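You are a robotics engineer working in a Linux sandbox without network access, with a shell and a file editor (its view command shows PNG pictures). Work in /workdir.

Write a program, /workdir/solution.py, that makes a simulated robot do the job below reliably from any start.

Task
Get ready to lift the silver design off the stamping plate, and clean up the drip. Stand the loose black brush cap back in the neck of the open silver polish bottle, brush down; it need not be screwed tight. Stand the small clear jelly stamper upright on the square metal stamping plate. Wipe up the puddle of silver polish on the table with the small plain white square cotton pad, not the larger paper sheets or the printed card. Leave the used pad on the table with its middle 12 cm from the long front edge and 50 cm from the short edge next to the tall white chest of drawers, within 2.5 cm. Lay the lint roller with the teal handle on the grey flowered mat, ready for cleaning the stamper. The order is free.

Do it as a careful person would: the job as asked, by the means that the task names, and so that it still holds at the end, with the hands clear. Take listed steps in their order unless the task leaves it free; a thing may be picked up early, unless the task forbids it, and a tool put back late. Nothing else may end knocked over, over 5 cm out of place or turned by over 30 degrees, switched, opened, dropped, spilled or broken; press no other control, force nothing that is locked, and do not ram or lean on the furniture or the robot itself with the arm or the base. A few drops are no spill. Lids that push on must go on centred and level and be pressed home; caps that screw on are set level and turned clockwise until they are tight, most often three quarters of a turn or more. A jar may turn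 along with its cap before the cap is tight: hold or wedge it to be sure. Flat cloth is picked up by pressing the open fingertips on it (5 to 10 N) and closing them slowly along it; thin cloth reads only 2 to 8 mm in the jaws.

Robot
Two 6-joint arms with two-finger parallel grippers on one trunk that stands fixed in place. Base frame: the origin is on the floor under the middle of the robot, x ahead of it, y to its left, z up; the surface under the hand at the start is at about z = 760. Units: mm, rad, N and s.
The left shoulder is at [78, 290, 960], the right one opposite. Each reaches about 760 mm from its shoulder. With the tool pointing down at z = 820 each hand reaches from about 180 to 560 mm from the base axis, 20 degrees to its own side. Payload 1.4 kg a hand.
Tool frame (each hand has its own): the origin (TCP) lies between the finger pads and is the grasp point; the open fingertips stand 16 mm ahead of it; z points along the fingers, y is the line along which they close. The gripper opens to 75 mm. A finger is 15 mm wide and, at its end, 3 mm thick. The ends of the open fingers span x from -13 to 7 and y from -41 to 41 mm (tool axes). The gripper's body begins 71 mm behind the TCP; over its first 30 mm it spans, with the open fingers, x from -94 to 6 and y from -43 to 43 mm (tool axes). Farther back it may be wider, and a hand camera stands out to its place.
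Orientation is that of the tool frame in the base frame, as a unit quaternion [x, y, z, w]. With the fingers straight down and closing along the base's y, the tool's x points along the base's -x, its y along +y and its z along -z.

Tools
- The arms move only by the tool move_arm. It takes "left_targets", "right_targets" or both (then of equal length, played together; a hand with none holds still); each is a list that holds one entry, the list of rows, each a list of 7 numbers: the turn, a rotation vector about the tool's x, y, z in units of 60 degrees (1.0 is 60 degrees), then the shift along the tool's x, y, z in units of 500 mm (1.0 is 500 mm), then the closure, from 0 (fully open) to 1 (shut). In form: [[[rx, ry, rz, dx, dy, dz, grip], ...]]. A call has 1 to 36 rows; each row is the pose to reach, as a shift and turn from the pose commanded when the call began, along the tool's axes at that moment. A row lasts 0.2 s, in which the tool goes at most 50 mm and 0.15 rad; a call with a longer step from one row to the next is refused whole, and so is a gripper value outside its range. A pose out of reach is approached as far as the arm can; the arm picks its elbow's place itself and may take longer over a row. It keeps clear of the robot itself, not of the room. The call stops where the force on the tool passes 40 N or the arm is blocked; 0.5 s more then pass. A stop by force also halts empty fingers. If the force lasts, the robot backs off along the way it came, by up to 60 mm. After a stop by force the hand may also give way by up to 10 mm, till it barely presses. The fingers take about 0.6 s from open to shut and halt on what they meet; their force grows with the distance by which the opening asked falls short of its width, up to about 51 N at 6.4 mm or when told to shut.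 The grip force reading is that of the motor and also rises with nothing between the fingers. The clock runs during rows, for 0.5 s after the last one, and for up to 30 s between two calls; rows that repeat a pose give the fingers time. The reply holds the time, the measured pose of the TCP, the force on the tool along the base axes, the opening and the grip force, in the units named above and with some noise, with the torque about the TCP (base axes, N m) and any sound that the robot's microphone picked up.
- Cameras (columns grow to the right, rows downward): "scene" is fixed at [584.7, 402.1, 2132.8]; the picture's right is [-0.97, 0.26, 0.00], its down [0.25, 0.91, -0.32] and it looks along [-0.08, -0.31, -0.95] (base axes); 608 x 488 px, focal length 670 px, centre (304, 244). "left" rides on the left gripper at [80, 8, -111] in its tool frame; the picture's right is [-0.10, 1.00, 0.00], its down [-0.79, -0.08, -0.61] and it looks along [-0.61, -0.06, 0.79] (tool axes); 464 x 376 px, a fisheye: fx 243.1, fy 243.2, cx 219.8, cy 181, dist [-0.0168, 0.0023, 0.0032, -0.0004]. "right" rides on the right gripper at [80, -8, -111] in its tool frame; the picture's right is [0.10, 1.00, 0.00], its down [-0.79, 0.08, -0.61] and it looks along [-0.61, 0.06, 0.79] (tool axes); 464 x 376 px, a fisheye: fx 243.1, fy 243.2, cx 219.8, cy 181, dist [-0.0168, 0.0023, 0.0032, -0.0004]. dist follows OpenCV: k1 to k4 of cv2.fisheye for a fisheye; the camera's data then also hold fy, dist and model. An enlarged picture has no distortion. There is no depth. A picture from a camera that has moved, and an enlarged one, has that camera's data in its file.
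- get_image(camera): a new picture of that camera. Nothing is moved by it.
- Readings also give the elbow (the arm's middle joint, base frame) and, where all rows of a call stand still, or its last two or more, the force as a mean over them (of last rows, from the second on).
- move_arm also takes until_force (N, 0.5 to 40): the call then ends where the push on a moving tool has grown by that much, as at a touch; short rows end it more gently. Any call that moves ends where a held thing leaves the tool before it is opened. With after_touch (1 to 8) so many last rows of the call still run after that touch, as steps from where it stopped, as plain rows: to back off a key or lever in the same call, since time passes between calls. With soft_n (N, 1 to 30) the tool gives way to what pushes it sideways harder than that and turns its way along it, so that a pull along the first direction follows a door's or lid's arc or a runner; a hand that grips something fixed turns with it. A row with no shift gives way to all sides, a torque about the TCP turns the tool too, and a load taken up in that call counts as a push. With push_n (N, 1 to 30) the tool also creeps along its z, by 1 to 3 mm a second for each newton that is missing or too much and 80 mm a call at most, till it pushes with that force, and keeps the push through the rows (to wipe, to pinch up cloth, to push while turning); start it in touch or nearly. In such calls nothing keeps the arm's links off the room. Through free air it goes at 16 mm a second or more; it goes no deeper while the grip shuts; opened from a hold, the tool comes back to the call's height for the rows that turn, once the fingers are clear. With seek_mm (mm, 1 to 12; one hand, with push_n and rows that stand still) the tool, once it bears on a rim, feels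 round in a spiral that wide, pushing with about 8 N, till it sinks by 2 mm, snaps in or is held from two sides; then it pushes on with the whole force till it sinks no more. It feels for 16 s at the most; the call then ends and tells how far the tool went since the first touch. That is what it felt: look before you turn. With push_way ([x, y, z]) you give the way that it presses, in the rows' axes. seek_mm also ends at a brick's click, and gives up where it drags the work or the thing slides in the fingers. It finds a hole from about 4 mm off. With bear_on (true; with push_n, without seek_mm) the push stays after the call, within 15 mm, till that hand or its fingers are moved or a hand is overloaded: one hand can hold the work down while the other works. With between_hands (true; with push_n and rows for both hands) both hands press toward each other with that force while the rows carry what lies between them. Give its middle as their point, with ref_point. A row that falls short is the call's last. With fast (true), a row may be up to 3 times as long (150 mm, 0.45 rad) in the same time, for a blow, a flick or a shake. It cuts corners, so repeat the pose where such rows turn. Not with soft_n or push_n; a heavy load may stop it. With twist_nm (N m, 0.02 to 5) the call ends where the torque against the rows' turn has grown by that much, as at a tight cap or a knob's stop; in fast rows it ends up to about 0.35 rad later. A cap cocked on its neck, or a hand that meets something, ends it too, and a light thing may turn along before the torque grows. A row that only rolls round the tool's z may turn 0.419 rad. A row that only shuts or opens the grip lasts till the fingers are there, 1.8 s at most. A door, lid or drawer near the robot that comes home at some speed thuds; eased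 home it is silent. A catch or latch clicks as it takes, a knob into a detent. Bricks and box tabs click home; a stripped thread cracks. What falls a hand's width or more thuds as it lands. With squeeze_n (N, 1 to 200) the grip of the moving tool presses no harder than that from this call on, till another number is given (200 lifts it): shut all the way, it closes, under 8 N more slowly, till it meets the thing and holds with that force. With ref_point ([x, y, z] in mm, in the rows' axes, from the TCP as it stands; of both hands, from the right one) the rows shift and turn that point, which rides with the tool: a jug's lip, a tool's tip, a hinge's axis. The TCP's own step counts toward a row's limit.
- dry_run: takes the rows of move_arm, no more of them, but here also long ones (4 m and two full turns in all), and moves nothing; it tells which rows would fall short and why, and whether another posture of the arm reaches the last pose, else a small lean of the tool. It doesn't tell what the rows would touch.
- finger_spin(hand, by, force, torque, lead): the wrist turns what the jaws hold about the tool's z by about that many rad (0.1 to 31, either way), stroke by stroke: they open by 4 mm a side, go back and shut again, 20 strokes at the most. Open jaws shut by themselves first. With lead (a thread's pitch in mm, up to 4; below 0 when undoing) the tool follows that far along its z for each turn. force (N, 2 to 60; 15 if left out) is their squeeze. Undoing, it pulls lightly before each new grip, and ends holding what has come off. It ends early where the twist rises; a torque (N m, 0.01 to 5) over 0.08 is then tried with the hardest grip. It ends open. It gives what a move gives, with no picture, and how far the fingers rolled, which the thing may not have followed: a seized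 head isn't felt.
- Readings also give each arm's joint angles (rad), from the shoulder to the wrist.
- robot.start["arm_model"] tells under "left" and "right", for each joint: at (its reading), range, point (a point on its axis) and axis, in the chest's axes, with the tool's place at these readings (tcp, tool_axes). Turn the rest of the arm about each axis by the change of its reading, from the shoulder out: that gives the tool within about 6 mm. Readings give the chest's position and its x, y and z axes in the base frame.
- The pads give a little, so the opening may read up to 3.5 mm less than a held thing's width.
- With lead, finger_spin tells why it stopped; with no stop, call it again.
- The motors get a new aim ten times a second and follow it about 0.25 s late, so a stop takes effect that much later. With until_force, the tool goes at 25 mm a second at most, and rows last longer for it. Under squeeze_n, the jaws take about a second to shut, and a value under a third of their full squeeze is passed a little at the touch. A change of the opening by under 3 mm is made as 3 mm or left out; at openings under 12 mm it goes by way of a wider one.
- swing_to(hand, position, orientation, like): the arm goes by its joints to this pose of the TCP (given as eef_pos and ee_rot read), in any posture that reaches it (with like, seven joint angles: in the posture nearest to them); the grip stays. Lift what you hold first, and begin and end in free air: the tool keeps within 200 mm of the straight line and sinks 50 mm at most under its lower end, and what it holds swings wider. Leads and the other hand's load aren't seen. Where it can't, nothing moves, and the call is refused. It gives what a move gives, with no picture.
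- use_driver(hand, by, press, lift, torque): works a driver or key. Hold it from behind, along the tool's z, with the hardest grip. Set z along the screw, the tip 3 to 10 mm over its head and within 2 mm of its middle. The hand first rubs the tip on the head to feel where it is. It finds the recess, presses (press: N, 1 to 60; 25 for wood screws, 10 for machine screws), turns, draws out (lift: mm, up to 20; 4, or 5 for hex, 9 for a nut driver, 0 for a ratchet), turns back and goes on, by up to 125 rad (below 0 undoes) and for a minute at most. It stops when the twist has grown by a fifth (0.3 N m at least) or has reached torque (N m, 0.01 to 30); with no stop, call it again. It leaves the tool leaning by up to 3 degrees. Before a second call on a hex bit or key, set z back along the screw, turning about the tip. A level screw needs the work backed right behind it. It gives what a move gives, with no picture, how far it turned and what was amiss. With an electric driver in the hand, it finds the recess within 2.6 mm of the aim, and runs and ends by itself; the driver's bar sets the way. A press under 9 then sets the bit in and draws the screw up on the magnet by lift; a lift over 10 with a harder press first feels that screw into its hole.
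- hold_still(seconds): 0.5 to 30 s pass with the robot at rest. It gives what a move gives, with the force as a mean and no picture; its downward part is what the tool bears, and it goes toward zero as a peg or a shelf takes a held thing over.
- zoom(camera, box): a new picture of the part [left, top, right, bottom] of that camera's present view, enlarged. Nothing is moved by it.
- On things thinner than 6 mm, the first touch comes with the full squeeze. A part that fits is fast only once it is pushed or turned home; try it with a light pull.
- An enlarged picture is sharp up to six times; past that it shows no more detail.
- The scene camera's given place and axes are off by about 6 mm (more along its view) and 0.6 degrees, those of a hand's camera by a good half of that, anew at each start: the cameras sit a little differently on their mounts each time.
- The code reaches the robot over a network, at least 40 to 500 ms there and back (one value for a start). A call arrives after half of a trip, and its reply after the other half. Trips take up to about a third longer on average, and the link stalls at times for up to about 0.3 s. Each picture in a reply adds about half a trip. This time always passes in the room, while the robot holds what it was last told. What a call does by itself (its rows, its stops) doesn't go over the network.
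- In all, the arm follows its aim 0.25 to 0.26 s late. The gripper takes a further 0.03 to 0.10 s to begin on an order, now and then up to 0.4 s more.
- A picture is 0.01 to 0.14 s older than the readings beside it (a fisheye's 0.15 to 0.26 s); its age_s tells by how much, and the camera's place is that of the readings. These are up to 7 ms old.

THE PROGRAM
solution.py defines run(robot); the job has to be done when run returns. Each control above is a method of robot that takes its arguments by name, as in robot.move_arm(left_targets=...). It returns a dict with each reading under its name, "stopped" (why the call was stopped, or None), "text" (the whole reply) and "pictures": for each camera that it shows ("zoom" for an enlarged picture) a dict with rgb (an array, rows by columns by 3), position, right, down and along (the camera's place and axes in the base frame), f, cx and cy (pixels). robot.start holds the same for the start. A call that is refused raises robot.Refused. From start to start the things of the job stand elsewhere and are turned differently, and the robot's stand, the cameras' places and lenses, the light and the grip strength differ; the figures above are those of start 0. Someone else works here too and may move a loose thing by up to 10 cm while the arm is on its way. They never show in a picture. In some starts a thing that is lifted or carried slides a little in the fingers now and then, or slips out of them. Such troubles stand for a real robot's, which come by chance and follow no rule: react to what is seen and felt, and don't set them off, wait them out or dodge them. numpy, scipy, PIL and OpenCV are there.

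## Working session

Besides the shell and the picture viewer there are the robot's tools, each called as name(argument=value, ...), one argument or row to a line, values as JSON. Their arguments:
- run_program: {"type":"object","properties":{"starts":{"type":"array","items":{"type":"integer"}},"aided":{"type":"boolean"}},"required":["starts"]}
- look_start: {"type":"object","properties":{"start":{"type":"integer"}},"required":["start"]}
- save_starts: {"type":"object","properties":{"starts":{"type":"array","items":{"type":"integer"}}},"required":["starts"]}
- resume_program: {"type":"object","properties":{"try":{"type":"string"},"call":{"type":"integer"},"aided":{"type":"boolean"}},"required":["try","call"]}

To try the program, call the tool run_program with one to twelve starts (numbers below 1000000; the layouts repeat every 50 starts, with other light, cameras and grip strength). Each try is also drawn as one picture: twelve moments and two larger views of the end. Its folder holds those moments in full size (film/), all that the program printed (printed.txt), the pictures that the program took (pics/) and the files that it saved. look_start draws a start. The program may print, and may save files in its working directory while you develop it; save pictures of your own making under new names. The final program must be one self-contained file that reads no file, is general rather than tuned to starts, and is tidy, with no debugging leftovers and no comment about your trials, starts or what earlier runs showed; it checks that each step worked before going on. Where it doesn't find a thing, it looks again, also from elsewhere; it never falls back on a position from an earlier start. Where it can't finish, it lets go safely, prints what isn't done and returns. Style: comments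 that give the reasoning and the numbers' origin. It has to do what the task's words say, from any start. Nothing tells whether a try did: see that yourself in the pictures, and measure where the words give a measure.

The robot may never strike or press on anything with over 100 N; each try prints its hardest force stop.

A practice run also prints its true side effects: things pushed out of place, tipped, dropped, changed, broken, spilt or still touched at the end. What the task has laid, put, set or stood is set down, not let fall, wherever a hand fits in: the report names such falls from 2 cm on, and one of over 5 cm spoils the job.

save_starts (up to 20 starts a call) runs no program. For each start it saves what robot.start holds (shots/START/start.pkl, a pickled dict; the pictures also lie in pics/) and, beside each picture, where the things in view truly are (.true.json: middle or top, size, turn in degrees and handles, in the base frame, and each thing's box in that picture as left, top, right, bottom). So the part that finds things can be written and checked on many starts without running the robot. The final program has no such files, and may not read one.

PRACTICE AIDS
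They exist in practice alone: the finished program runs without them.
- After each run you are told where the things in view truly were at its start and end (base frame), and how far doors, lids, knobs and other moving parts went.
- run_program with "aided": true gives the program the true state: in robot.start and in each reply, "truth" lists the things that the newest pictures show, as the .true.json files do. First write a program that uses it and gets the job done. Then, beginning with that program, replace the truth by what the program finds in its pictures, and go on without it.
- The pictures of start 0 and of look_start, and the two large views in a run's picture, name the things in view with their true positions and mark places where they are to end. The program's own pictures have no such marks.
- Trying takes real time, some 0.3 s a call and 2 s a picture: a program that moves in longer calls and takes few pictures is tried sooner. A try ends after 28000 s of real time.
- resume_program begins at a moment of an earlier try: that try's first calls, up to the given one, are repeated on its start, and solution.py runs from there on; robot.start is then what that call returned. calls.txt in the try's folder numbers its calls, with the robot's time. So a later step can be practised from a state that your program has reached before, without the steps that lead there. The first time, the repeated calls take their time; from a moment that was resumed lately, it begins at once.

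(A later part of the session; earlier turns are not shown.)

```bash
cd /workdir; grep -E "edge|GOAL|Could|no locate|PADSL" runs/051_start17/log.txt | cut -c1-220; cat src/d_plan.py; grep SURVEY runs/051_start14/log.txt | head -1 | cut -c1-300
```

```text
[402]   edge [ 323.2 -250.   760. ] [-1.  0.  0.] None
[402]   edge [ 323.2 -520.   760. ] [-1.  0.  0.] None
[405]   edge [ 323.2 -560.   760. ] [-1.  0.  0.] None
[408]   edge [ 323.2 -560.   760. ] [-1.  0.  0.] None
[411]   edge [ 323.2 -560.   760. ] [-1.  0.  0.] (array([ 120.6, -609. ,  760. ]), array([-1. ,  0.1,  0. ]))
[411]   edge [ 172.8 -504.5  760. ] [-0.1 -1.   0. ] None
[412] Could not wipe up the puddle this time: the table's corner is not to be seen
[430]   edge [ 323.2 -250.   760. ] [-1.  0.  0.] None
[430]   edge [ 323.2 -520.   760. ] [-1.  0.  0.] None
[433]   edge [ 323.2 -560.   760. ] [-1.  0.  0.] None
[436]   edge [ 323.2 -560.   760. ] [-1.  0.  0.] None
[439]   edge [ 323.2 -560.   760. ] [-1.  0.  0.] (array([ 120., -608.,  760.]), array([-1.,  0.,  0.]))
[439]   edge [ 164.1 -501.5  760. ] [-0. -1.  0.] None
[440] Could not wipe up the puddle this time: the table's corner is not to be seen
[458]   edge [ 323.2 -250.   760. ] [-1.  0.  0.] None
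[458]   edge [ 323.2 -520.   760. ] [-1.  0.  0.] None
[461]   edge [ 323.2 -560.   760. ] [-1.  0.  0.] None
[464]   edge [ 323.2 -560.   760. ] [-1.  0.  0.] None
[467]   edge [ 323.2 -560.   760. ] [-1.  0.  0.] None
[468] Could not leave the pad at its place this time: the table's corner is not to be seen
[486]   edge [ 323.2 -250.   760. ] [-1.  0.  0.] None
[486]   edge [ 323.2 -520.   760. ] [-1.  0.  0.] None
[489]   edge [ 323.2 -560.   760. ] [-1.  0.  0.] None
[492]   edge [ 323.2 -560.   760. ] [-1.  0.  0.] None
[495]   edge [ 323.2 -560.   760. ] [-1.  0.  0.] (array([ 120.3, -609. ,  760. ]), array([-1. ,  0.1,  0. ]))
[495]   edge [ 175.4 -505.6  760. ] [-0.1 -1.   0. ] (array([ 130.1, -746.5,  760. ]), array([-0.1, -1. ,  0. ]))
[496] PAD GOAL error [ 47.5 -18. ]
[496] PADSLIDE right cost 0.0 [[ 290.6 -264.3    6. ]]
[546] PADSLIDE right cost 0.4 [[ 225.9  -56.7   12. ]
[567]    no locate at [223.8  68.2 781.3]
[638] PADSLIDE right cost 1.2 [[ 204.2  -91.2   12. ]
[655]    no locate at [203.6 -96.9 782.5]
[662]    no locate at [200.6 -99.2 811.9]
[684] Could not wipe up the puddle this time: the cotton pad is not where it was
[701] PADSLIDE right cost 0.6 [[ 290.6 -264.3    6. ]]
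[709]    no locate at [209.4 -95.2 802.5]
[713]    no locate at [208.8 -93.1 781.7]


# ---------------------------------------------------------------- planning

def hand_shape(arm, opening):
    """The hand as balls (x, y, z, radius) in tool axes; from its description and side views."""
    balls = []
    for z, back, thick in ((15.5, -9, 3), (9, -14, 3.5), (2, -19, 4.5), (-6, -25, 6), (-14, -30, 9.5),
                           (-23, -37, 13), (-33, -47, 17.5), (-45, -63, 23), (-57, -86, 28)):
        for x in np.linspace(6.5, back, int((6.5 - back) / 10) + 2):
            for y in (opening / 2, opening / 2 + thick):
                balls += [(x, y, z, 0), (x, -y, z, 0)]
    for x in np.linspace(-2, -89, 6):
        for y in np.linspace(-1, 1, 6):
            balls += [(x, y * max(38, opening / 2 + 21), -69, 9), (x, y * 38, -86, 9)]
    balls += [(-44, 0, -110, 34), (-44, 0, -135, 34), (-44, 0, -165, 40), (-44, 0, -200, 40), (-85, 0, -103, 16)]
    x, y, z = arm.mount[0]
    balls += [(rod, y, z - 12, 7) for rod in range(-10, 80, 10)] + [(x + 7.5, y, z - 10, 18)]
    return np.array(balls, float)


# An obstacle is a pair: a function that gives the level distance of points from it, and its top.
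TABLE = (lambda points: np.zeros(points.shape[:-1]), MAT_Z)


def block(x, radius, top, half=(0, 0), ahead=0.0):
    """An obstacle at a thing's place: a rectangle, so far ahead along its heading, with a rim."""
    R = turn(2, x[2] if len(x) > 2 else 0.0)[:2, :2]

    def distance(points):
        local = (points[..., :2] - x[:2]) @ R - [ahead, 0]
        return np.linalg.norm(np.maximum(np.abs(local) - half, 0), axis=-1) - radius

    return distance, top


STAND = block(np.array([47.0, 0]), 0, 863, (122, 420))  # the plate that bears the robot's arms


def clearance(balls, p, R, obstacles):
    """For each pose, the least gap between balls that ride with it and the obstacles."""
    points = p[:, None] + balls[:, :3] @ R.transpose(0, 2, 1)
    radii = np.broadcast_to(balls[:, 3], points.shape[:2])
    gaps = np.full(radii.shape, 40.0)
    for distance, top in obstacles:
        low = points[..., 2] - radii < top + 40
        gap = np.hypot(np.maximum(distance(points[low]), 0), np.maximum(points[low][:, 2] - top, 0)) - radii[low]
        gaps[low] = np.minimum(gaps[low], gap)
    return gaps.min(1)


def raised(arm, p, height, plumb=10.0):
    """A place over p: straight up at first, then also a little nearer, for the reach's sake."""
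    return p + height * UP - 0.25 * max(height - plumb, 0) * unit((p - arm.shoulder) * [1, 1, 0])


def stretch(arm, p, R, plumb=10.0):
    """How near poses and the way down to them are to the arm's limits; infinite beyond them."""
    cost = 0.0
    for place in (p, raised(arm, p, max(45, plumb), plumb)):
        q, spare = arm.solve(place, R)
        room = np.minimum(q - LOW, HIGH - q).min(-1)
        near = 2 * np.exp(-np.abs(spare) / 8) + np.exp(-np.abs(room) / 0.06)
        cost = cost + np.where((spare > 5) & (room > 0.02), near, np.inf)
    return cost


def crowding(arm, p, R, opening, obstacles, plumb=10.0):
    """How near the hand comes to things, at poses and on the way down; infinite where it touches."""
    balls = hand_shape(arm, opening)
    gaps = [clearance(balls, raised(arm, p, height, plumb), R, obstacles) for height in (0, 12, 28)]
    gap = np.min(gaps + [clearance(balls[balls[:, 2] < -20], p, R, [TABLE])], 0)
    return np.where(gap > 1.5, 3 * np.exp(-np.abs(gap) / 5), np.inf)


def cheapest(cost, further):
    """The least of cost + further(indices) and its index; further is slow, and never below 0."""
    order = np.argsort(cost)[:min(np.isfinite(cost).sum(), 12000)]
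    best = (np.inf, 0)
    for first in range(0, len(order), 400):
        part = order[first:first + 400]
        if cost[part[0]] > best[0]:
            break
        total = cost[part] + further(part)
        best = min(best, (total.min(), part[total.argmin()]))
    return best


def grasp_axes(axis, across, pitch, roll):
    """Tool axes for holding a rod: the fingers close across it and point pitch off its axis.

    They come from the side opposite to across, rolled about the axis; the hand's body lies over
    the end to which the axis points, its camera over the other.
    """
    inward = np.cos(roll)[:, None] * across + np.sin(roll)[:, None] * np.cross(axis, across)
    z = np.cos(pitch)[:, None] * axis + np.sin(pitch)[:, None] * inward
    x = np.cos(pitch)[:, None] * inward - np.sin(pitch)[:, None] * axis
    return np.stack([x, np.cross(z, x), z], -1)
[61] SURVEY open bottle [-120.7  -63.7] | plate [-8.7 11.9 36. ] | brush cap [-20.8 -20.   24.4] | stamper [ 94.9 184.8] | lint roller [-280.3  229.4   34.6] | cotton pad [-249.8 -147.4    7.5] stands 4 puddles [1263] scores  bottle 0.63/0.29 capped 0.48/0.33 plate 0.99/0.35 cap 0.79/0.41 stamper 0.
```

```bash
cd /workdir; python3 - <<'E'
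import dev,numpy as np,cv2
from PIL import Image
M=dev.load();V=dev.views('051_start17',M)
C=dev.calls('051_start17')
import re
ns=[int(re.match(r'\[(\d+)',l)[1]) for l in open('runs/051_start17/log.txt') if ' edge ' in l]
print(ns)
ims=[]
for n in list(dict.fromkeys(ns))[:6]:
    im=cv2.resize(dev.rgb('051_start17',n,C),(464,376));cv2.putText(im,str(n),(2,12),0,.45,(255,0,0));ims.append(im)
while len(ims)%3: ims.append(0*ims[0])
Image.fromarray(np.vstack([np.hstack(ims[i:i+3]) for i in range(0,len(ims),3)])).save('v/b.png')
E
```

```text
[402, 402, 405, 408, 411, 411, 430, 430, 433, 436, 439, 439, 458, 458, 461, 464, 467, 486, 486, 489, 492, 495, 495]
```

View /workdir/v/b.png

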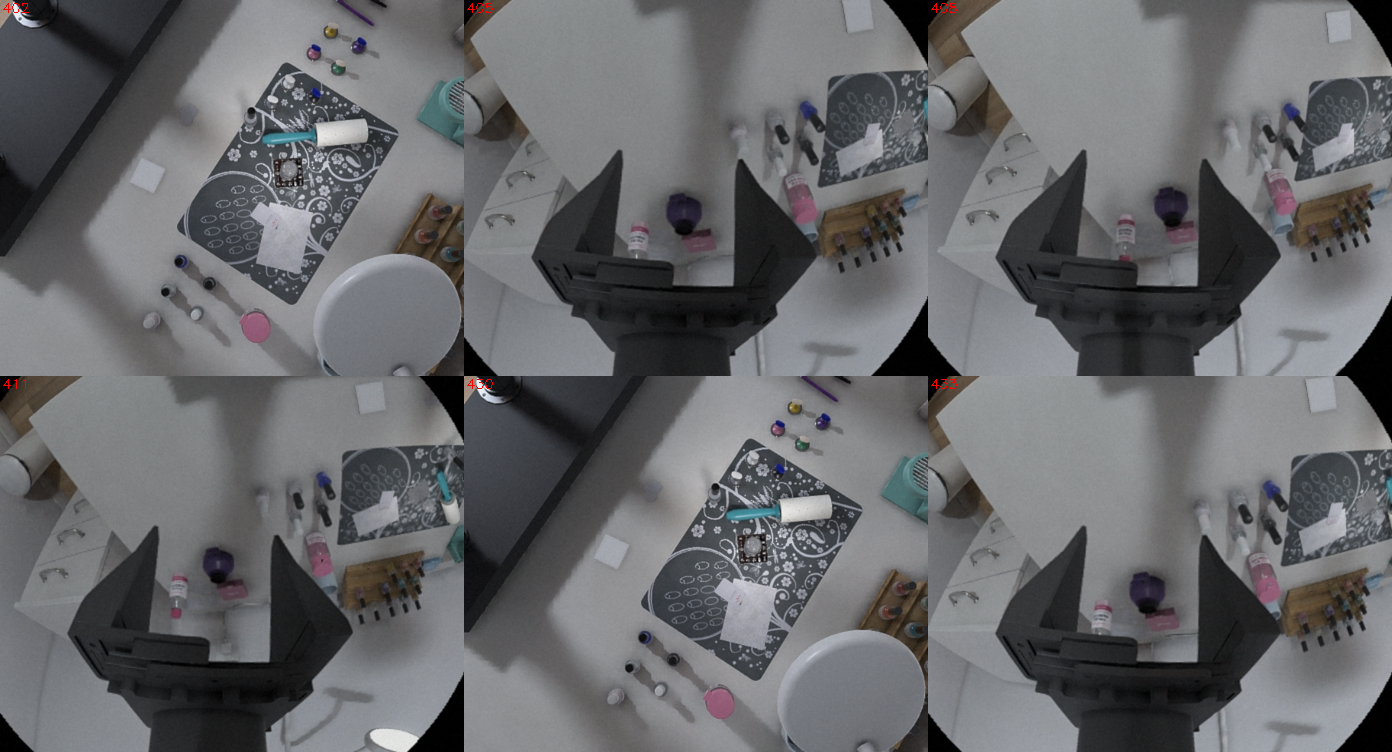

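```bash
cd /workdir; cat > t88.py <<'E'
import dev,numpy as np,cv2,itertools
M=dev.load();np.set_printoptions(precision=2,suppress=True,linewidth=200)
R=dev.Replay('051_start17');arm=M.Arm(R,'right')
mask=np.zeros((376,464),np.uint8);cv2.circle(mask,(220,181),238,1,-1);mask[:14]=0;mask[:,:10]=0;mask[:,-10:]=0
cv2.fillPoly(mask,[np.int32([(162,140),(165,260),(268,260),(268,148),(285,148),(362,250),(330,376),(110,376),(58,255),(145,140)])],0)
def vis(cam,P):
    uv=cam.pixels(P);ok=(uv[:,0]>0)&(uv[:,0]<463)&(uv[:,1]>0)&(uv[:,1]<375);u=np.clip(uv,0,[463,375]).astype(int);return (ok&(mask[u[:,1],u[:,0]]>0))
res=[]
for x,y,z,az,lean,roll in itertools.product((-300,-260,-220,-180),(-480,-440,-400,-360),(940,970,1000,1030),(-1.2,-.8,-.4,0),(-.3,-.15,0,.15),(0,)):
    sc=[]
    for mx,my in itertools.product((548,648),(0,100)):
        p=np.array([mx+x,my+y,z],float);Rr=M.leaning(az,lean);q,sp=arm.solve(p,Rr);room=np.minimum(q-M.LOW,M.HIGH-q).min()
        if room<.05 or sp<20: sc=None;break
        cam=arm.lens.placed(*arm._camera(p,Rr));xf=mx-418
        ys=np.linspace(my-745,-450,20);F=vis(cam,np.c_[0*ys+xf-15,ys,0*ys+760])
        S=vis(cam,np.array([(xf+d,my-765,760) for d in (15,40,65)]))
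        Mt=vis(cam,M.grid(np.array([mx,my,761.]),M.MAT_HALF,30).reshape(-1,3))
        sc.append((F.mean(),S.mean(),Mt.mean(),room))
    if sc: res.append((np.min(sc,0),(x,y,z,az,lean)))
res.sort(key=lambda r:-(r[0][0]+r[0][1]+r[0][2]))
for r in res[:25]: print(r)
E
python3 t88.py; sed -n 120,312p src/a_core.py
```

```text
(array([0.95, 1.  , 0.84, 0.11]), (-300, -360, 1000, -0.4, 0))
(array([0.85, 1.  , 0.79, 0.09]), (-300, -400, 1000, -0.4, 0))
(array([0.75, 1.  , 0.87, 0.1 ]), (-300, -360, 1030, -0.4, 0.15))
(array([0.95, 1.  , 0.59, 0.13]), (-300, -440, 940, -0.4, -0.15))
(array([0.8 , 1.  , 0.73, 0.21]), (-300, -400, 970, -0.4, 0))
(array([1.  , 1.  , 0.52, 0.1 ]), (-300, -360, 970, -0.8, -0.15))
(array([1.  , 1.  , 0.51, 0.08]), (-300, -360, 940, -0.8, -0.3))
(array([1.  , 1.  , 0.49, 0.11]), (-300, -360, 1000, -0.8, 0))
(array([1.  , 1.  , 0.48, 0.06]), (-260, -360, 1000, -0.8, 0))
(array([0.75, 1.  , 0.71, 0.07]), (-300, -440, 1000, -0.4, 0))
(array([1.  , 1.  , 0.45, 0.22]), (-300, -360, 940, -0.8, -0.15))
(array([1.  , 1.  , 0.45, 0.23]), (-300, -360, 970, -0.8, 0))
(array([1.  , 1.  , 0.45, 0.06]), (-300, -360, 1030, -0.8, 0.15))
(array([1.  , 1.  , 0.45, 0.15]), (-260, -360, 940, -0.8, -0.15))
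(array([1.  , 1.  , 0.43, 0.07]), (-300, -400, 970, -0.8, -0.15))
(array([1.  , 1.  , 0.43, 0.18]), (-260, -360, 970, -0.8, 0))
(array([1.  , 1.  , 0.42, 0.17]), (-300, -360, 1000, -0.8, 0.15))
(array([1.  , 1.  , 0.41, 0.1 ]), (-300, -400, 1000, -0.8, 0))
(array([0.75, 1.  , 0.65, 0.19]), (-300, -440, 970, -0.4, 0))
(array([0.65, 1.  , 0.75, 0.22]), (-300, -400, 1000, -0.4, 0.15))
(array([1.  , 1.  , 0.39, 0.19]), (-260, -360, 1000, -0.8, 0.15))
(array([0.6 , 1.  , 0.79, 0.11]), (-300, -400, 1030, -0.4, 0.15))
(array([1.  , 1.  , 0.39, 0.35]), (-300, -360, 940, -0.8, 0))
(array([1.  , 1.  , 0.39, 0.29]), (-300, -360, 970, -0.8, 0.15))
(array([1.  , 1.  , 0.38, 0.3 ]), (-260, -360, 940, -0.8, 0))

    def rays(self, pixels):
        n = (np.asarray(pixels, float) - self.centre) / self.f
        if self.dist is None:
            return unit(np.concatenate([n, np.ones_like(n[..., :1])], -1)) @ self.R.T
        angle = r = np.linalg.norm(n, axis=-1, keepdims=True) + 1e-9
        for _ in range(3):
            angle = r / self._stretch(angle)
        return np.concatenate([n / r * np.sin(angle), np.cos(angle)], -1) @ self.R.T

    def hit(self, pixels, z):
        d = self.rays(pixels)
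        return self.C + d * (z - self.C[2]) / np.minimum(d[..., 2:], -1e-3)

    def inset(self, points):
        """How many pixels inside the picture's frame the points fall."""
        uv = self.pixels(points)
        return np.minimum(uv, self.size - 1 - uv).min(-1)

    def sample(self, points, image=None):
        uv = self.pixels(points).astype(np.float32)
        return cv2.remap(self.rgb if image is None else image, uv, None, cv2.INTER_LINEAR,
                         borderMode=cv2.BORDER_REPLICATE)


def mosaic(views, points):
    """Colours of a 2-D array of points, blended from overlapping views; black where unseen."""
    total = np.zeros(points.shape, np.float32)
    weight = np.zeros(points.shape[:2] + (1,), np.float32)
    for view in views:
        w = np.clip(view.inset(points), 0, 30)[..., None]
        if w.any():
            total += view.sample(points) * w
            weight += w
    return total / np.maximum(weight, 1e-6)


class SceneCamera:
    """The fixed camera. Its given place is only approximate, until the mat has refined it."""

    def __init__(self, robot):
        self.robot = robot
        self.view = View(robot.start["pictures"]["scene"])

    def picture(self):
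        picture = self.robot.get_image(camera="scene")["pictures"]["scene"]
        return View(picture).placed(self.view.C, self.view.R)

    def cover(self, outline, step):
        """Enlarged pictures that together show a convex outline at about step mm a pixel."""
        view = self.view
        uv = view.pixels(outline)
        depth = (outline.mean(0) - view.C) @ view.R[:, 2]
        size = view.size * np.clip(step * view.f[0] / depth, 1 / 6, 1)
        low = np.clip(uv.min(0), 0, view.size - size)
        high = np.clip(uv.max(0) - size, low, view.size - size)
        counts = np.ceil((high - low) / (0.95 * size)).astype(int) + 1
        views = []
        for u, v in zip(*combinations(*(np.linspace(*a) for a in zip(low, high, counts)))):
            box = np.float32([u, v] + size * np.array([[0, 0], [1, 0], [1, 1], [0, 1]]))
            if cv2.intersectConvexConvex(box, np.float32(uv))[0] > 1:
                reply = self.robot.zoom(camera="scene", box=box[[0, 2]].ravel().tolist())
                views.append(View(reply["pictures"]["zoom"]).placed(view.C, view.R))
        return views


class Mat:
    """The flowered mat: a sharp top view of it is the map by which the hands find their place."""

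    STEP = 0.4

    def __init__(self, scene):
        self.scene, self._rays = scene, {}
        self.refresh(trust=1.0)

    def outline(self, margin=0.0):
        return corners(self.centre, MAT_HALF + margin, self.yaw)

    def local(self, points):
        return ((points - self.centre) @ turn(2, self.yaw))[..., :2]

    def refresh(self, trust=1e4):
        """Finds the mat and maps it. Only the first time may that move the scene camera's place."""
        self._find_roughly()
        self._fit_edges(self.scene.cover(self.outline(30), self.STEP), trust)
        self.points = grid(self.centre, MAT_HALF + 25, self.STEP, self.yaw)
        self.rgb = mosaic(self.views, self.points)
        self.grey = grey(self.rgb)
        seen = ndimage.minimum_filter(self.grey, 9) > 0
        self._soft = cv2.GaussianBlur(self.grey, (0, 0), 1.2) * seen

    def _find_roughly(self):
        """The rectangle of the mat's size that is darker inside than outside on all four sides."""
        view, step, best = self.scene.picture(), 4.0, (0.0,)
        nx, ny = np.round(MAT_HALF / step).astype(int)
        for yaw in np.radians(np.arange(-30, 31, 1.5)):
            points = grid(np.array([620.0, 0.0, MAT_Z]), (360, 520), step, yaw)
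            shade = np.log(grey(view.sample(points)) + 5)
            score = 0.0
            for axis, half, length in ((0, nx, ny), (1, ny, nx)):
                rise = np.roll(shade, -2, axis) - np.roll(shade, 2, axis)
                for side in (1, -1):
                    edge = ndimage.uniform_filter1d(np.clip(side * rise, -0.4, 0.4), 2 * length, 1 - axis)
                    score = score + np.roll(edge, -side * half, axis) / 4
            k = np.unravel_index(score.argmax(), score.shape)
            best = max(best, (score[k], yaw, points[k]), key=lambda b: b[0])
        if best[0] < 0.12:
            raise Trouble("the mat is not in sight")
        _, self.yaw, self.centre = best

    def _fit_edges(self, views, trust):
        """Four straight edges of known length fix the camera's height and lean over the table."""
        given, centre, yaw = self.scene.view, self.centre, self.yaw
        v = np.zeros(9)

        def errors(v, edges):
            camera, R = given.nudged(v), turn(2, yaw + v[8])
            off = [((camera.hit(uv, MAT_Z) - centre - [v[6], v[7], 0]) @ R)[:, axis] - place
                   for axis, place, uv in edges]
            return np.concatenate(off + [trust * v[:3] / 0.06, trust * v[3:6] / 50])

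        for reach in (12, 3, 1.5):
            edges, camera = [], given.nudged(v)
            self.views = [view.placed(camera.C, camera.R) for view in views]
            for axis, side in ((0, 1), (0, -1), (1, 1), (1, -1)):
                along = np.arange(20 - MAT_HALF[1 - axis], MAT_HALF[1 - axis] - 20, 3.0)
                out = side * turn(2, self.yaw)[:, axis]
                line = self.centre + MAT_HALF[axis] * out + along[:, None] * turn(2, self.yaw)[:, 1 - axis]
                shade = grey(mosaic(self.views, line[:, None] + np.arange(-reach, reach, 0.2)[:, None] * out))
                k, rise = peak(ndimage.gaussian_filter1d(shade, 2, axis=1, order=1))
                good = (rise > 2) & (shade.min(1) > 0)
                found = line + (0.2 * k - reach)[:, None] * out
                edges.append((axis, side * MAT_HALF[axis], camera.pixels(found[good])))
            fit = least_squares(errors, v, args=(edges,), loss="cauchy", f_scale=reach / 10,
                                x_scale=[0.001] * 3 + [1] * 5 + [0.001])
            v = fit.x
            self.centre, self.yaw = centre + [v[6], v[7], 0], yaw + v[8]
        if (np.abs(fit.fun) < 0.3).sum() < 150:
            raise Trouble("the mat's edges are not clear")
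        self.scene.view = camera = given.nudged(v)
        self.views = [view.placed(camera.C, camera.R) for view in views]

    def _expected(self, view):
        """The map as a camera would see it, and where it is known."""
        key = (*view.f, *view.centre)
        if key not in self._rays:
            u, v = ((np.arange(2 * n) + 0.5) / 2 - 0.5 for n in view.size)
            self._rays[key] = (view.rays(np.stack(np.meshgrid(u, v), -1)) @ view.R).astype(np.float32)
        d = self._rays[key] @ (view.R.T @ turn(2, self.yaw)).astype(np.float32)
        start = self.local(view.C) - self.local(self.points[0, 0])
        place = (start + d[..., :2] * ((MAT_Z - view.C[2]) / np.minimum(d[..., 2:], -1e-3))) / self.STEP
        image = cv2.remap(self._soft, place[..., ::-1].astype(np.float32), None, cv2.INTER_LINEAR)
        image, known = (cv2.resize(a, tuple(view.size), interpolation=cv2.INTER_AREA)
                        for a in (image, np.float32(image > 0)))
        return image, known > 0.99

    def _matches(self, view, shade, reach, half):
        """Map points and the pixels at which the patches round them are really seen."""
        expected, known = self._expected(view)
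        known = ndimage.minimum_filter(known, 2 * half + 1, mode="constant")
        padded = cv2.copyMakeBorder(shade, *[reach] * 4, cv2.BORDER_REPLICATE)
        pairs = []
        for y, x in np.argwhere(known[::half, ::half]) * half:
            patch = expected[y - half:y + half + 1, x - half:x + half + 1]
            if patch.std() < 8:
                continue
            window = padded[y - half:y + half + 1 + 2 * reach, x - half:x + half + 1 + 2 * reach]
            fit = cv2.matchTemplate(window, patch, cv2.TM_CCOEFF_NORMED)
            _, best, _, (i, j) = cv2.minMaxLoc(fit)
            if best > 0.65 and 0 < min(i, j) and max(i, j) < 2 * reach:
                pairs.append((x, y, x + peak(fit[j])[0] - reach, y + peak(fit[:, i])[0] - reach))
        pairs = np.array(pairs, float).reshape(-1, 4)
        return view.hit(pairs[:, :2], MAT_Z), pairs[:, 2:]

    def locate(self, view, reach):
        """A hand camera's true place, searched within reach pixels; None if the match is poor."""
        shade, v = grey(view.rgb), np.zeros(6)

        def errors(v, points, seen):
            return np.concatenate([(view.nudged(v).pixels(points) - seen).ravel(), v[:3] * 2, v[3:] / 30])

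        for reach, half in ((reach, 14), (6, 10), (3, 8), (3, 8), (3, 8)):
            found, before = self._matches(view.nudged(v), shade, reach, half), v
            if len(found[0]) < 12:
                return None
            for scale in (reach / 3, reach / 10):
                fit = least_squares(errors, v, args=found, loss="cauchy", f_scale=scale,
                                    x_scale=[0.005] * 3 + [1] * 3)
                v = fit.x
            if reach == 3 and np.abs(v - before)[3:].max() < 0.3:
                break
        good = np.linalg.norm(fit.fun[:-6].reshape(-1, 2), axis=1) < 0.6
        return view.nudged(v) if good.sum() >= 45 and good.mean() > 0.6 else None
```

```bash
cd /workdir; cat > t89.py <<'E'
from t78 import *
import glob,json
for s in range(30):
    f=glob.glob(f'shots/{s}/pics/*scene*.true.json')
    if not f: continue
    T=json.load(open(f[0]));T=T if isinstance(T,list) else T.get('things',T)
    d={t['name']:t.get('centre') for t in T}
    st=np.array(d['jelly stamper'][:2]);print(s,d['flowered work mat'][:2],st,int(np.linalg.norm(st-[60,300])),end=' | ')
print()
J=job('051_start14');S=J.survey;arm=J.arms[1];x=S[M.STAMPER];print(x,arm.errors)
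ob=S.obstacles(M.STAMPER);az=np.arctan2(*(x-arm.shoulder[:2])[::-1])
for back in (0,6):
  for lean in range(40,66,3):
    R=M.leaning(np.array([az]),np.radians([lean]));p=M.at_height(x,801)[None]-back*R[...,2]
    q,sp=arm.solve(p,R);sp2=arm.solve(M.raised(arm,p,45),R)[1];b=M.hand_shape(arm,50)
    print(back,lean,sp,sp2,q[0],'table',M.clearance(b[b[:,2]<-20],p,R,[M.TABLE]),'things',[M.clearance(b,M.raised(arm,p,h),R,ob)[0].round() for h in (0,12,28)])
E
python3 t89.py
```

```text
0 [648.0, 50.0] [654. 183.] 605 | 1 [598.0, 50.0] [612. 233.] 556 | 2 [648.0, 0.0] [662. 178.] 614 | 3 [648.0, 100.0] [620. 202.] 568 | 4 [598.0, 0.0] [720. 177.] 671 | 5 [598.0, 100.0] [675. 239.] 618 | 6 [598.0, 50.0] [595. 154.] 554 | 7 [648.0, 50.0] [654. 167.] 608 | 8 [548.0, 0.0] [651.  59.] 638 | 9 [598.0, 50.0] [633. 139.] 595 | 10 [598.0, 100.0] [649. 183.] 600 | 11 [598.0, 100.0] [687. 254.] 628 | 12 [598.0, 100.0] [624. 281.] 564 | 13 [598.0, 50.0] [663. 157.] 619 | 14 [648.0, 0.0] [741. 185.] 690 | 15 [648.0, 0.0] [652. 117.] 619 | 16 [598.0, 100.0] [710. 243.] 652 | 17 [548.0, 0.0] [608. 142.] 570 | 18 [648.0, 50.0] [654. 142.] 614 | 19 [598.0, 0.0] [539. 105.] 517 | 20 [598.0, 100.0] [685. 168.] 638 | 21 [598.0, 50.0] [645. 157.] 602 | 22 [598.0, 100.0] [655. 254.] 596 | 23 [548.0, 100.0] [545. 206.] 494 | 24 [598.0, 100.0] [648. 195.] 597 | 25 [598.0, 0.0] [528.  65.] 523 | 26 [648.0, 50.0] [714. 201.] 661 | 27 [598.0, 0.0] [707.  96.] 678 | 28 [548.0, 100.0] [608. 229.] 552 | 29 [598.0, 50.0] [705. 187.] 654 | 
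[745.81 184.66] [ 0.01  0.02 -0.01  0.06  0.03 -0.04 12.58  0.72  1.92 -0.   -0.  ]
0 40 [-28.61] [-26.07] [0.16 1.46 0.25 0.66 1.54 0.04] table [40.] things [np.float64(0.0), np.float64(1.0), np.float64(17.0)]
0 43 [-17.12] [-14.14] [0.16 1.47 0.25 0.6  1.54 0.04] table [40.] things [np.float64(0.0), np.float64(1.0), np.float64(17.0)]
0 46 [-6.] [-2.52] [0.16 1.48 0.25 0.54 1.54 0.04] table [40.] things [np.float64(0.0), np.float64(2.0), np.float64(13.0)]
0 49 [4.64] [8.63] [0.16 1.36 0.52 0.33 1.54 0.04] table [37.56] things [np.float64(0.0), np.float64(2.0), np.float64(9.0)]
0 52 [14.75] [19.37] [0.16 1.28 0.73 0.16 1.54 0.04] table [30.11] things [np.float64(0.0), np.float64(2.0), np.float64(7.0)]
0 55 [24.36] [29.71] [0.16 1.23 0.87 0.02 1.55 0.04] table [22.63] things [np.float64(0.0), np.float64(3.0), np.float64(6.0)]
0 58 [33.41] [39.59] [ 0.16  1.19  0.98 -0.11  1.55  0.04] table [15.15] things [np.float64(0.0), np.float64(3.0), np.float64(6.0)]
0 61 [41.79] [48.88] [ 0.16  1.17  1.06 -0.22  1.54  0.04] table [7.7] things [np.float64(0.0), np.float64(3.0), np.float64(6.0)]
0 64 [49.44] [57.52] [ 0.16  1.16  1.13 -0.34  1.54  0.04] table [0.28] things [np.float64(0.0), np.float64(3.0), np.float64(6.0)]
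6 40 [-25.23] [-23.12] [0.16 1.45 0.25 0.67 1.54 0.04] table [40.] things [np.float64(0.0), np.float64(6.0), np.float64(22.0)]
6 43 [-13.43] [-10.88] [0.16 1.46 0.25 0.61 1.54 0.04] table [40.] things [np.float64(0.0), np.float64(6.0), np.float64(22.0)]
6 46 [-2.02] [1.04] [0.16 1.47 0.25 0.55 1.54 0.04] table [40.] things [np.float64(0.0), np.float64(6.0), np.float64(16.0)]
6 49 [8.87] [12.45] [0.16 1.31 0.62 0.29 1.54 0.04] table [40.] things [np.float64(0.0), np.float64(6.0), np.float64(12.0)]
6 52 [19.26] [23.49] [0.16 1.24 0.8  0.13 1.54 0.04] table [33.8] things [np.float64(0.0), np.float64(6.0), np.float64(8.0)]
6 55 [29.16] [34.14] [ 0.16  1.19  0.93 -0.    1.55  0.04] table [26.07] things [np.float64(0.0), np.float64(6.0), np.float64(7.0)]
6 58 [38.46] [44.31] [ 0.16  1.16  1.03 -0.13  1.55  0.04] table [18.33] things [np.float64(0.0), np.float64(6.0), np.float64(7.0)]
6 61 [47.07] [53.87] [ 0.16  1.14  1.11 -0.24  1.54  0.04] table [10.6] things [np.float64(0.0), np.float64(5.0), np.float64(7.0)]
6 64 [54.92] [62.73] [ 0.16  1.13  1.18 -0.36  1.54  0.04] table [2.91] things [np.float64(0.0), np.float64(4.0), np.float64(7.0)]
```

```bash
cd /workdir; cat > t90.py <<'E'
from t78 import *
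import cv2,sys
from PIL import Image
J=job(sys.argv[1]);S=J.survey;P=S.wide;im=P.view.rgb.copy()
for i,(d,top) in enumerate(S.obstacles()):
    m=np.uint8(d(P.points)<.6);cs,_=cv2.findContours(m,cv2.RETR_LIST,cv2.CHAIN_APPROX_NONE)
    cv2.drawContours(im,cs,-1,{775:(0,255,0),832:(255,255,0),940:(255,0,0)}.get(int(top),(0,128,255)),1)
Image.fromarray(cv2.resize(im[150:,250:],None,fx=1.6,fy=1.6)).save('v/b.png');print(S.stands)
E
python3 t90.py 051_start14
```

```text
[array([544.51, 171.56]), array([604.61, 175.86]), array([536.61, 117.76]), array([748.51, 205.76])]
```

View /workdir/v/b.png

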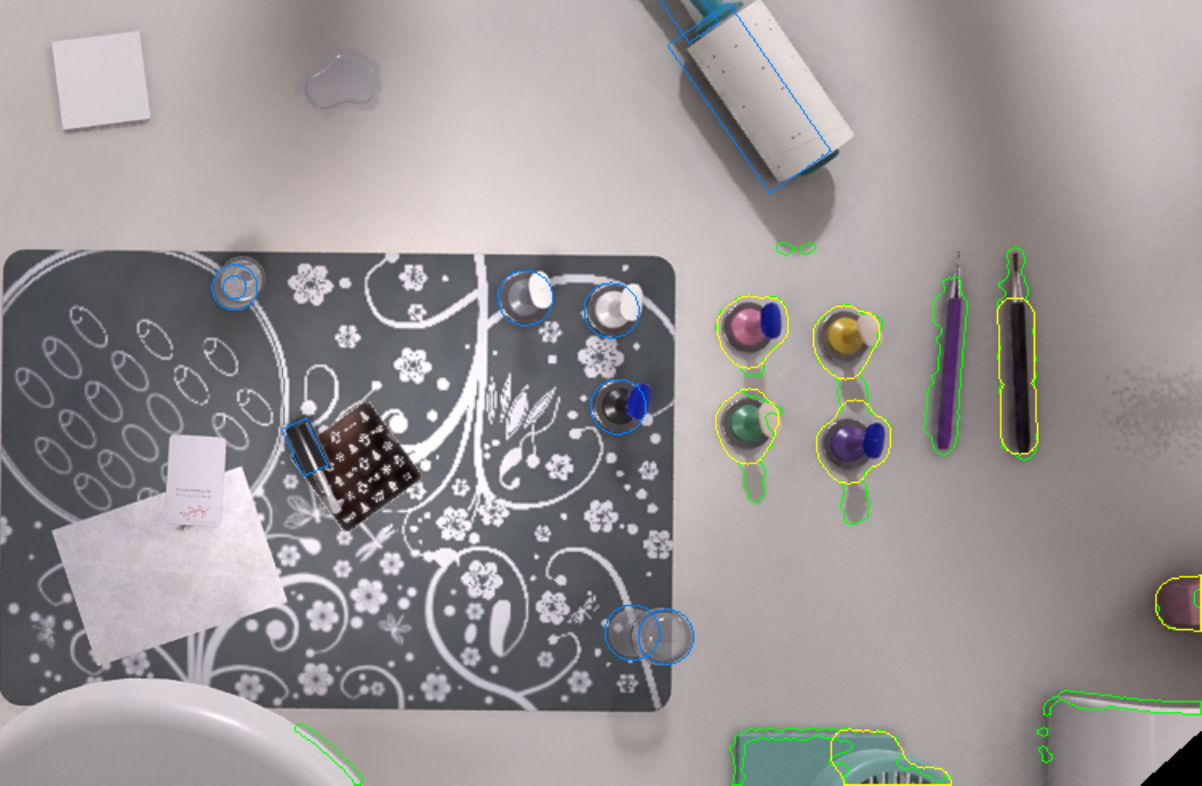

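```bash
cd /workdir; python3 - <<'E'
from ed import *
sub('f_survey.py','and all(np.linalg.norm(x - other) > 20 for other in known)]','and all(np.linalg.norm(x - other) > 29 for other in known)]  # nearer, it is their own ring')
sub('f_survey.py','''    if good.sum() < max(10, 0.6 * len(k)) or abs(fit.x[1]) > 0.2:
        return None
''','''    if good.sum() < max(10, 0.6 * len(k)) or abs(fit.x[1]) > 0.2 or np.ptp(offsets[good]) < min(half, 80):
        return None  # a short piece tells the direction badly
''')
cut('h_job.py','            for dx, dy, z, lean in ((-230','                self.robot.hold_still','''            for dy, z, lean in ((-360, 1000, 0), (-440, 940, -0.15), (-400, 1000, 0), (-400, 1030, 0.15)):
                p = at_height(self.mat.centre + [-300, dy, 0], z)
                arm.swing([arm.aside(300, 400, 0.5), arm.solve(p, leaning(-0.4, lean))[0]], opening=OPEN)
''')
sub('h_job.py','table_edge(hand, np.array([x, -560, TABLE_Z]), back, 60)','table_edge(hand, np.array([x, -550, TABLE_Z]), back, 80)')
E
sed -n '/ERRAND the brush/,/SURVEY/p' runs/051_start18/log.txt | grep -E "steer|HOVER|LEAN|jaws|Could" | cut -c1-200 | tail -32; python3 t76.py 051_start21 'flowered work mat' 0 473 | head -30
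```

```text
[73]   jaws 0 14.8
[86]   steer s 61 h 20 miss [-0.4  1.8 -0.8] tilt 0.6 | mid [  9.2  -1.4 858.2] true [ 10.  -1. 858.] tilt 1 bottle [548.0, -81.0, 785.0]
[90]   steer s 61 h 17 miss [ 2.7 -5.2 -1.2] tilt 3.8 | mid [  2.8  -3.1 854.8] true [  2.  -2. 854.] tilt 3 bottle [548.0, -81.0, 785.0]
[93]   steer s 61 h 13 miss [-0.3 -0.8 -3.9] tilt 4.1 | mid [ -0.    1.4 848. ] true [ -1.   2. 847.] tilt 4 bottle [548.0, -81.0, 785.0]
[96]   steer s 61 h 9 miss [-0.7 -0.4 -0. ] tilt 4.1 | mid [ -0.4   1.7 848. ] true [ -1.   3. 847.] tilt 4 bottle [548.0, -81.0, 785.0]
[99]   steer s 61 h 8 miss [-0.7 -0.2  1.1] tilt 4.1 | mid [ -0.4   1.9 848. ] true [ -1.   3. 847.] tilt 4 bottle [548.0, -81.0, 785.0]
[102]   steer s 61 h 8 miss [-0.6 -0.1  1.6] tilt 4.1 | mid [ -0.4   2.1 848. ] true [ -1.   3. 847.] tilt 4 bottle [548.0, -81.0, 785.0]
[105]   steer s 61 h 7 miss [0.3 0.8 2.2] tilt 3.8 | mid [  0.4   2.9 848.1] true [  0.   4. 847.] tilt 3 bottle [548.0, -81.0, 785.0]
[108]   steer s 61 h 6 miss [1.8 2.2 1.6] tilt 3.5 | mid [  1.7   4.1 847.1] true [  1.   5. 846.] tilt 3 bottle [548.0, -81.0, 785.0]
[111]   steer s 61 h 6 miss [-0.6  0.1 -1.6] tilt 4.2 | mid [ -0.2   2.4 843.3] true [ -1.   3. 842.] tilt 4 bottle [548.0, -81.0, 785.0]
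[114]   steer s 61 h 4 miss [-0.7  0.  -0.1] tilt 4.3 | mid [ -0.3   2.3 843.3] true [ -1.   3. 842.] tilt 4 bottle [548.0, -81.0, 785.0]
[117]   steer s 61 h 4 miss [-0.2  0.4  0.1] tilt 4.2 | mid [  0.1   2.6 843.4] true [ -1.   3. 842.] tilt 4 bottle [548.0, -81.0, 785.0]
[117]  HOVER 61 after 10 at [-0.2  0.4  4.5] true [ -1.   3. 842.] tilt 4 bottle [548.0, -81.0, 785.0]
[120]   steer s 61 h -6 miss [1.1 0.8 5.6] tilt 4.2 | mid [  1.2   3.  838. ] true [  0.   4. 837.] tilt 4 bottle [548.0, -81.0, 785.0]
[123]   steer s 61 h -6 miss [ 0.6  0.3 -0.8] tilt 4.5 | mid [  1.    2.7 831.6] true [  0.   3. 831.] tilt 4 bottle [548.0, -81.0, 785.0]
[127]   steer s 32 h 17 miss [-0.1  1.4 -0.5] tilt 5.0 | mid [ -0.    1.5 826.5] true [ -1.   2. 825.] tilt 5 bottle [548.0, -81.0, 785.0]
[131]   steer s 32 h 13 miss [-1.6  0.4 -2. ] tilt 5.0 | mid [ -1.6   0.6 821. ] true [ -1.   1. 820.] tilt 5 bottle [547.0, -81.0, 785.0]
[135]   steer s 32 h 10 miss [1.3 0.2 0.2] tilt 5.3 | mid [  1.4   0.3 820.2] true [  0.   0. 819.] tilt 6 bottle [546.0, -82.0, 785.0]
[139]   steer s 32 h 8 miss [-0.2  2.  -0.2] tilt 6.1 | mid [ -0.1   2.1 817.8] true [  0.   0. 816.] tilt 6 bottle [544.0, -84.0, 785.0]
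[143]   steer s 32 h 8 miss [ 0.6  0.  -0.5] tilt 6.5 | mid [  0.8   0.1 817. ] true [  0.  -1. 815.] tilt 7 bottle [544.0, -85.0, 785.0]
[147]   steer s 32 h 7 miss [-2.4 -3.  -2. ] tilt 7.6 | mid [ -2.3  -2.8 815. ] true [  0.  -1. 813.] tilt 8 bottle [541.0, -88.0, 785.0]
[151]   steer s 32 h 5 miss [ 1.5  0.7 -0.1] tilt 7.7 | mid [  1.7   0.9 815.2] true [  1.  -1. 813.] tilt 8 bottle [541.0, -88.0, 785.0]
[155]   steer s 32 h 5 miss [-0.2 -0.  -0.9] tilt 8.5 | mid [ -0.    0.1 814.3] true [  0.   0. 812.] tilt 9 bottle [539.0, -91.0, 785.0]
[159]   steer s 32 h 4 miss [-0.2 -0.8 -1.4] tilt 8.8 | mid [ -0.   -0.6 812.7] true [  0.   0. 811.] tilt 9 bottle [538.0, -92.0, 785.0]
[163]   steer s 32 h 3 miss [-0.7 -1.1 -0.9] tilt 8.9 | mid [ -0.5  -1.  812.1] true [  0.  -1. 810.] tilt 9 bottle [538.0, -92.0, 785.0]
[167]   steer s 32 h 3 miss [ 0.1 -0.4  1.4] tilt 8.8 | mid [  0.3  -0.3 814.4] true [  2.   1. 812.] tilt 9 bottle [537.0, -93.0, 785.0]
[171]   steer s 32 h 4 miss [-0.2 -0.2 -1.3] tilt 9.3 | mid [ -0.1  -0.1 812.7] true [  0.   0. 811.] tilt 9 bottle [537.0, -93.0, 785.0]
[172]  HOVER 32 after 16 at [-0.3 -0.2  3. ] true [  0.   0. 811.] tilt 9 bottle [537.0, -93.0, 785.0]
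[173]   jaws 50.0 49.8
[174]  LEAN [0.9 2.1] q 0.44 true [  0.   0. 804.] tilt 0 bottle [537.0, -93.0, 785.0]
0 start [598.0, 50.0, 761.0] 0 -90.0
307 move_arm [595.0, 54.0, 761.0] 0 -90.0
```

```bash
cd /workdir; for f in runs/051*/log.txt; do echo "$(echo $f|cut -c6-16) first $(grep -m1 'steer s 61 h 20' $f | grep -o 'tilt [0-9.]* |') $(grep -E 'HOVER|LEAN' $f | sed -E 's/^\[[0-9]+\] +//; s/ bottle \[([0-9.]+), ([-0-9.]+).*/ b \1 \2/; s/true \[[^]]*\] //' | tr '\n' ';')"; done; sed -n '/ERRAND the stamper/,/ERRAND the lint/p' runs/051_start21/log.txt | cut -c1-170 | head -50
```

```text
051_start14 first tilt 0.4 | HOVER 61 after 13 at [-0.5  0.4  3.6] tilt 4 b 528.0 -65.0;HOVER 32 after 6 at [ 0.2 -0.3  7. ] tilt 5 b 527.0 -66.0;LEAN [ 0.2 -0.1] q 0.54 tilt 0 b 527.0 -66.0;
051_start15 first tilt 0.4 | HOVER 61 after 4 at [-0.1  0.4  9. ] tilt 3 b 532.0 2.0;HOVER 32 after 12 at [0.1 0.4 4. ] tilt 4 b 532.0 2.0;LEAN [-1.1  2. ] q 0.51 tilt 0 b 532.0 2.0;
051_start16 first tilt 1.2 | HOVER 61 after 14 at [-0.2  0.1  2.8] tilt 1 b 493.0 -54.0;HOVER 32 after 21 at [0.3 0.4 0.8] tilt 2 b 492.0 -54.0;LEAN [ 7.3 11.7] q 0.59 tilt 22 b 492.0 -54.0;LEAN [ 5.7 12.6] q 0.77 tilt 22 b 492.0 -54.0;LEAN [ 0.8 -0.3] q 0.68 tilt 0 b 491.0 -55.0;
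051_start17 first tilt 1.3 | HOVER 61 after 10 at [ 0.5 -0.3  3. ] tilt 1 b 416.0 58.0;HOVER 32 after 20 at [-0.2 -0.7  2.8] tilt 2 b 416.0 58.0;LEAN [  2.8 -10.1] q 0.50 tilt 17 b 416.0 58.0;LEAN [ -1.4 -10.2] q 0.75 tilt 17 b 416.0 58.0;LEAN [1.7 0. ] q 0.61 tilt 0 b 415.0 60.0;
051_start18 first tilt 0.6 | HOVER 61 after 10 at [-0.2  0.4  4.5] tilt 4 b 548.0 -81.0;HOVER 32 after 16 at [-0.3 -0.2  3. ] tilt 9 b 537.0 -93.0;LEAN [0.9 2.1] q 0.44 tilt 0 b 537.0 -93.0;
051_start20 first tilt 0.4 | HOVER 61 after 11 at [0.  0.4 4.7] tilt 1 b 489.0 39.0;HOVER 32 after 13 at [ 0.1 -0.3  4.2] tilt 2 b 489.0 39.0;LEAN [0.3 2.3] q 0.51 tilt 0 b 489.0 39.0;LEAN [ 0.1 -0.1] q 0.74 tilt 0 b 489.0 39.0;
051_start21 first tilt 1.0 | HOVER 61 after 8 at [ 0.5 -0.2  4.5] tilt 1 b 503.0 38.0;HOVER 32 after 6 at [ 0.  -0.2  7.5] tilt 2 b 503.0 38.0;LEAN [ 0.6 -0.7] q 0.57 tilt 0 b 503.0 38.0;
051_start22 first tilt 1.0 | HOVER 61 after 10 at [ 0.1 -0.4  4.7] tilt 3 b 485.0 152.0;HOVER 32 after 5 at [0.1 0.2 8.6] tilt 5 b 485.0 152.0;LEAN [ 0.4 -4.1] q 0.47 tilt 0 b 486.0 150.0;
[167] ERRAND the stamper left cost 0.5 lean at place 35 grip [  0.   0. 801.] goal [  -9.    11.4 -760. ] 0
[171]    fit the stamper moved [-0.4 -0.3] [] score 0.46 reach 3 camz 912
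[171]    fit the stamper moved [-0.4 -0.4] [] score 0.47 reach 12 camz 912
[174]   approach z 836 [-0.7  1.1  4. ] 0.4deg
[175]    fit the stamper moved [-2.6 -4.1] [] score 0.06 reach 3 camz 878
[178] Could not stand the stamper on the plate this time: the stamper is not where it was
[192] SURVEY capped bottle [-94.9 -13.4] | plate [-9.  11.4 37.2] | stamper [ 74.3 178.8] | lint roller [-340.1  208.1  -48.8] | cotton pad [-246.4 -153.4    8.8] stands 
[192] ERRAND the stamper left cost 0.7 lean at place 40 grip [  0.   0. 801.] goal [  -9.    11.4 -760. ] 0
[196]    fit the stamper moved [ 0.8 -0.2] [] score 0.52 reach 3 camz 899
[196]    fit the stamper moved [ 0.8 -0.2] [] score 0.52 reach 12 camz 899
[199]   approach z 836 [-1.   2.5  4.2] 0.5deg
[200]    fit the stamper moved [0. 0.] [] score 0.56 reach 3 camz 868
[203]   approach z 817 [-0.8  2.  -1.3] 0.6deg
[209]   settle x2 z 808 [ 1.1 -0.4 -2.9]
[215]   settle x2 z 801 [-0.1 -0.6 -0.2]
[216]   jaws 0 32.1
[222]   travelled, height 7 w 32.1
[223]    grip slip [ 0.1 -0.2  0.1] -0.3 q 0.38 w 32.1
[224]    fit the plate moved [-1.4 -0.2] [-2.1] score 0.36 reach 3 camz 840
[227]   approach z 813 [-0.1  0.8  0.5] 1.3deg
[228]    grip slip [-0.1 -0.   0.2] -0.1 q 0.35 w 32.1
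[237]   settle x3 z 807 [ 2.5 -0.7  3.3]
[241]   jaws 50.0 50.1
[258] SURVEY capped bottle [-95.  -13.3] | plate [-9.1 11.4 37.2] | stamper [-12.4  11.2] | lint roller [-340.1  208.1  -48.7] | cotton pad [-246.4 -153.4    8.8] stands 
[258] ERRAND the lint roller left cost 2.2 lean at place 10 grip [-56.    0.2 784.1] goal [ -15.7  101.8 -760. ] 38
```

```bash
cd /workdir; sed -n '/ERRAND the lint/,/PADSLIDE/p' runs/051_start21/log.txt | cut -c1-170 | head -24; python3 t74.py 051_start21 290 312 | cut -c1-220
```

```text
[258] ERRAND the lint roller left cost 2.2 lean at place 10 grip [-56.    0.2 784.1] goal [ -15.7  101.8 -760. ] 38
[261]    no locate at [200.8 300.5 854.7]
[262]    fit the lint roller moved [-4.7 -1.4] [-0.3] score 0.65 reach 3 camz 956
[262]    fit the lint roller moved [-4.7 -1.3] [-0.2] score 0.65 reach 12 camz 956
[265]    no locate at [205.1 299.9 820.3]
[265]   approach z 819 [0.2 0.7 1.1] 0.5deg
[266]    fit the lint roller moved [ 0.8 -0.8] [0.1] score 0.53 reach 3 camz 922
[269]    no locate at [211.2 298.4 800.2]
[269]   approach z 800 [0.8 0.1 0.1] 0.5deg
[272]    no locate at [212.9 298.3 792.3]
[272]   settle x1 z 791 [1.  0.1 1.2]
[275]    no locate at [209.7 298.4 782.7]
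[278]    no locate at [210.4 298.2 782.8]
[281]    no locate at [210.4 298.7 782.8]
[281]   settle x3 z 784 [-1.5  0.4 -1.3]
[282]   jaws 0 17.7
[284]    no locate at [211.4 298.3 783.6]
[288]   travelled, height 130 w 17.7
[289]    grip slip [ 0.7  0.  -0.8] -0.7 q 0.66 w 17.7
[293]   approach z 796 [1.3 3.  0.5] 1.3deg
[294]    grip slip [ 0.7  0.  -0.8] -3.3 q 0.65 w 17.7
[300]   settle x2 z 789 [ 2.7 -0.2 -1. ]
[307]   jaws 44.0 43.5
[324] SURVEY capped bottle [-94.5 -13.7] | plate [-8.7 11.1 37. ] | stamper [-11.9  10.9] | lint roller [-13.5 100.8  37.5] | cotton pad [-243.8 -156.7    8.8] stands 3 p
290 36 cmd [ 20.1  -8.6 -85.3] pos [533.7 123.8 829.7] F [-3.4, 1.9, -0.2] [0.24, 1.06, 0.84, 1.13, 1.44, 0.95] {} 
291 14 cmd [  7.8  -3.3 -33.2] pos [541.9 120.3 795.1] F [-8.1, 2.1, 1.0] [0.25, 1.16, 0.79, 1.09, 1.44, 0.95] {} 
295 4 cmd [-0.3 -2.8 -7.2] pos [546.1 117.3 792.1] F [0.7, 1.0, 0.7] [0.25, 1.16, 0.79, 1.06, 1.44, 0.95] {} 
298 3 cmd [-4.5  0.2 -4. ] pos [544.2 117.4 787.3] F [1.1, -0.6, 0.0] [0.25, 1.17, 0.8, 1.05, 1.44, 0.95] {} 
301 3 cmd [-2.6  0.3 -6.9] pos [543.8 117.2 784.5] F [3.1, -1.3, 1.0] [0.25, 1.18, 0.79, 1.06, 1.44, 0.95] {} 
304 3 cmd [-2.3  0.6 -4.7] pos [542.4 116.4 780.2] F [-5.2, 1.9, 1.3] [0.25, 1.19, 0.79, 1.05, 1.44, 0.95] {} 
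307 3 cmd [0. 0. 0.] pos [545.  112.5 782.2] F [-6.8, 2.8, 2.3] [0.26, 1.19, 0.79, 1.04, 1.43, 0.96] {} 
308 10 cmd [-10.9   5.   57.4] pos [526.4 119.3 819.9] F [4.6, -0.7, -1.6] [0.25, 1.11, 0.79, 1.18, 1.43, 0.95] {} 
309 9 cmd [-5.6  4.4 82.1] pos [519.6 125.  903. ] F [-1.4, 0.3, -2.4] [0.24, 0.96, 0.74, 1.32, 1.43, 0.94] {} 
310 23 cmd [-389.8  364.8  100.7] pos [ 129.   489.4 1004.6] F [-0.2, 0.3, 0.7] [-1.23, -0.1, 1.82, 1.42, 1.55, -0.02] {} 
```

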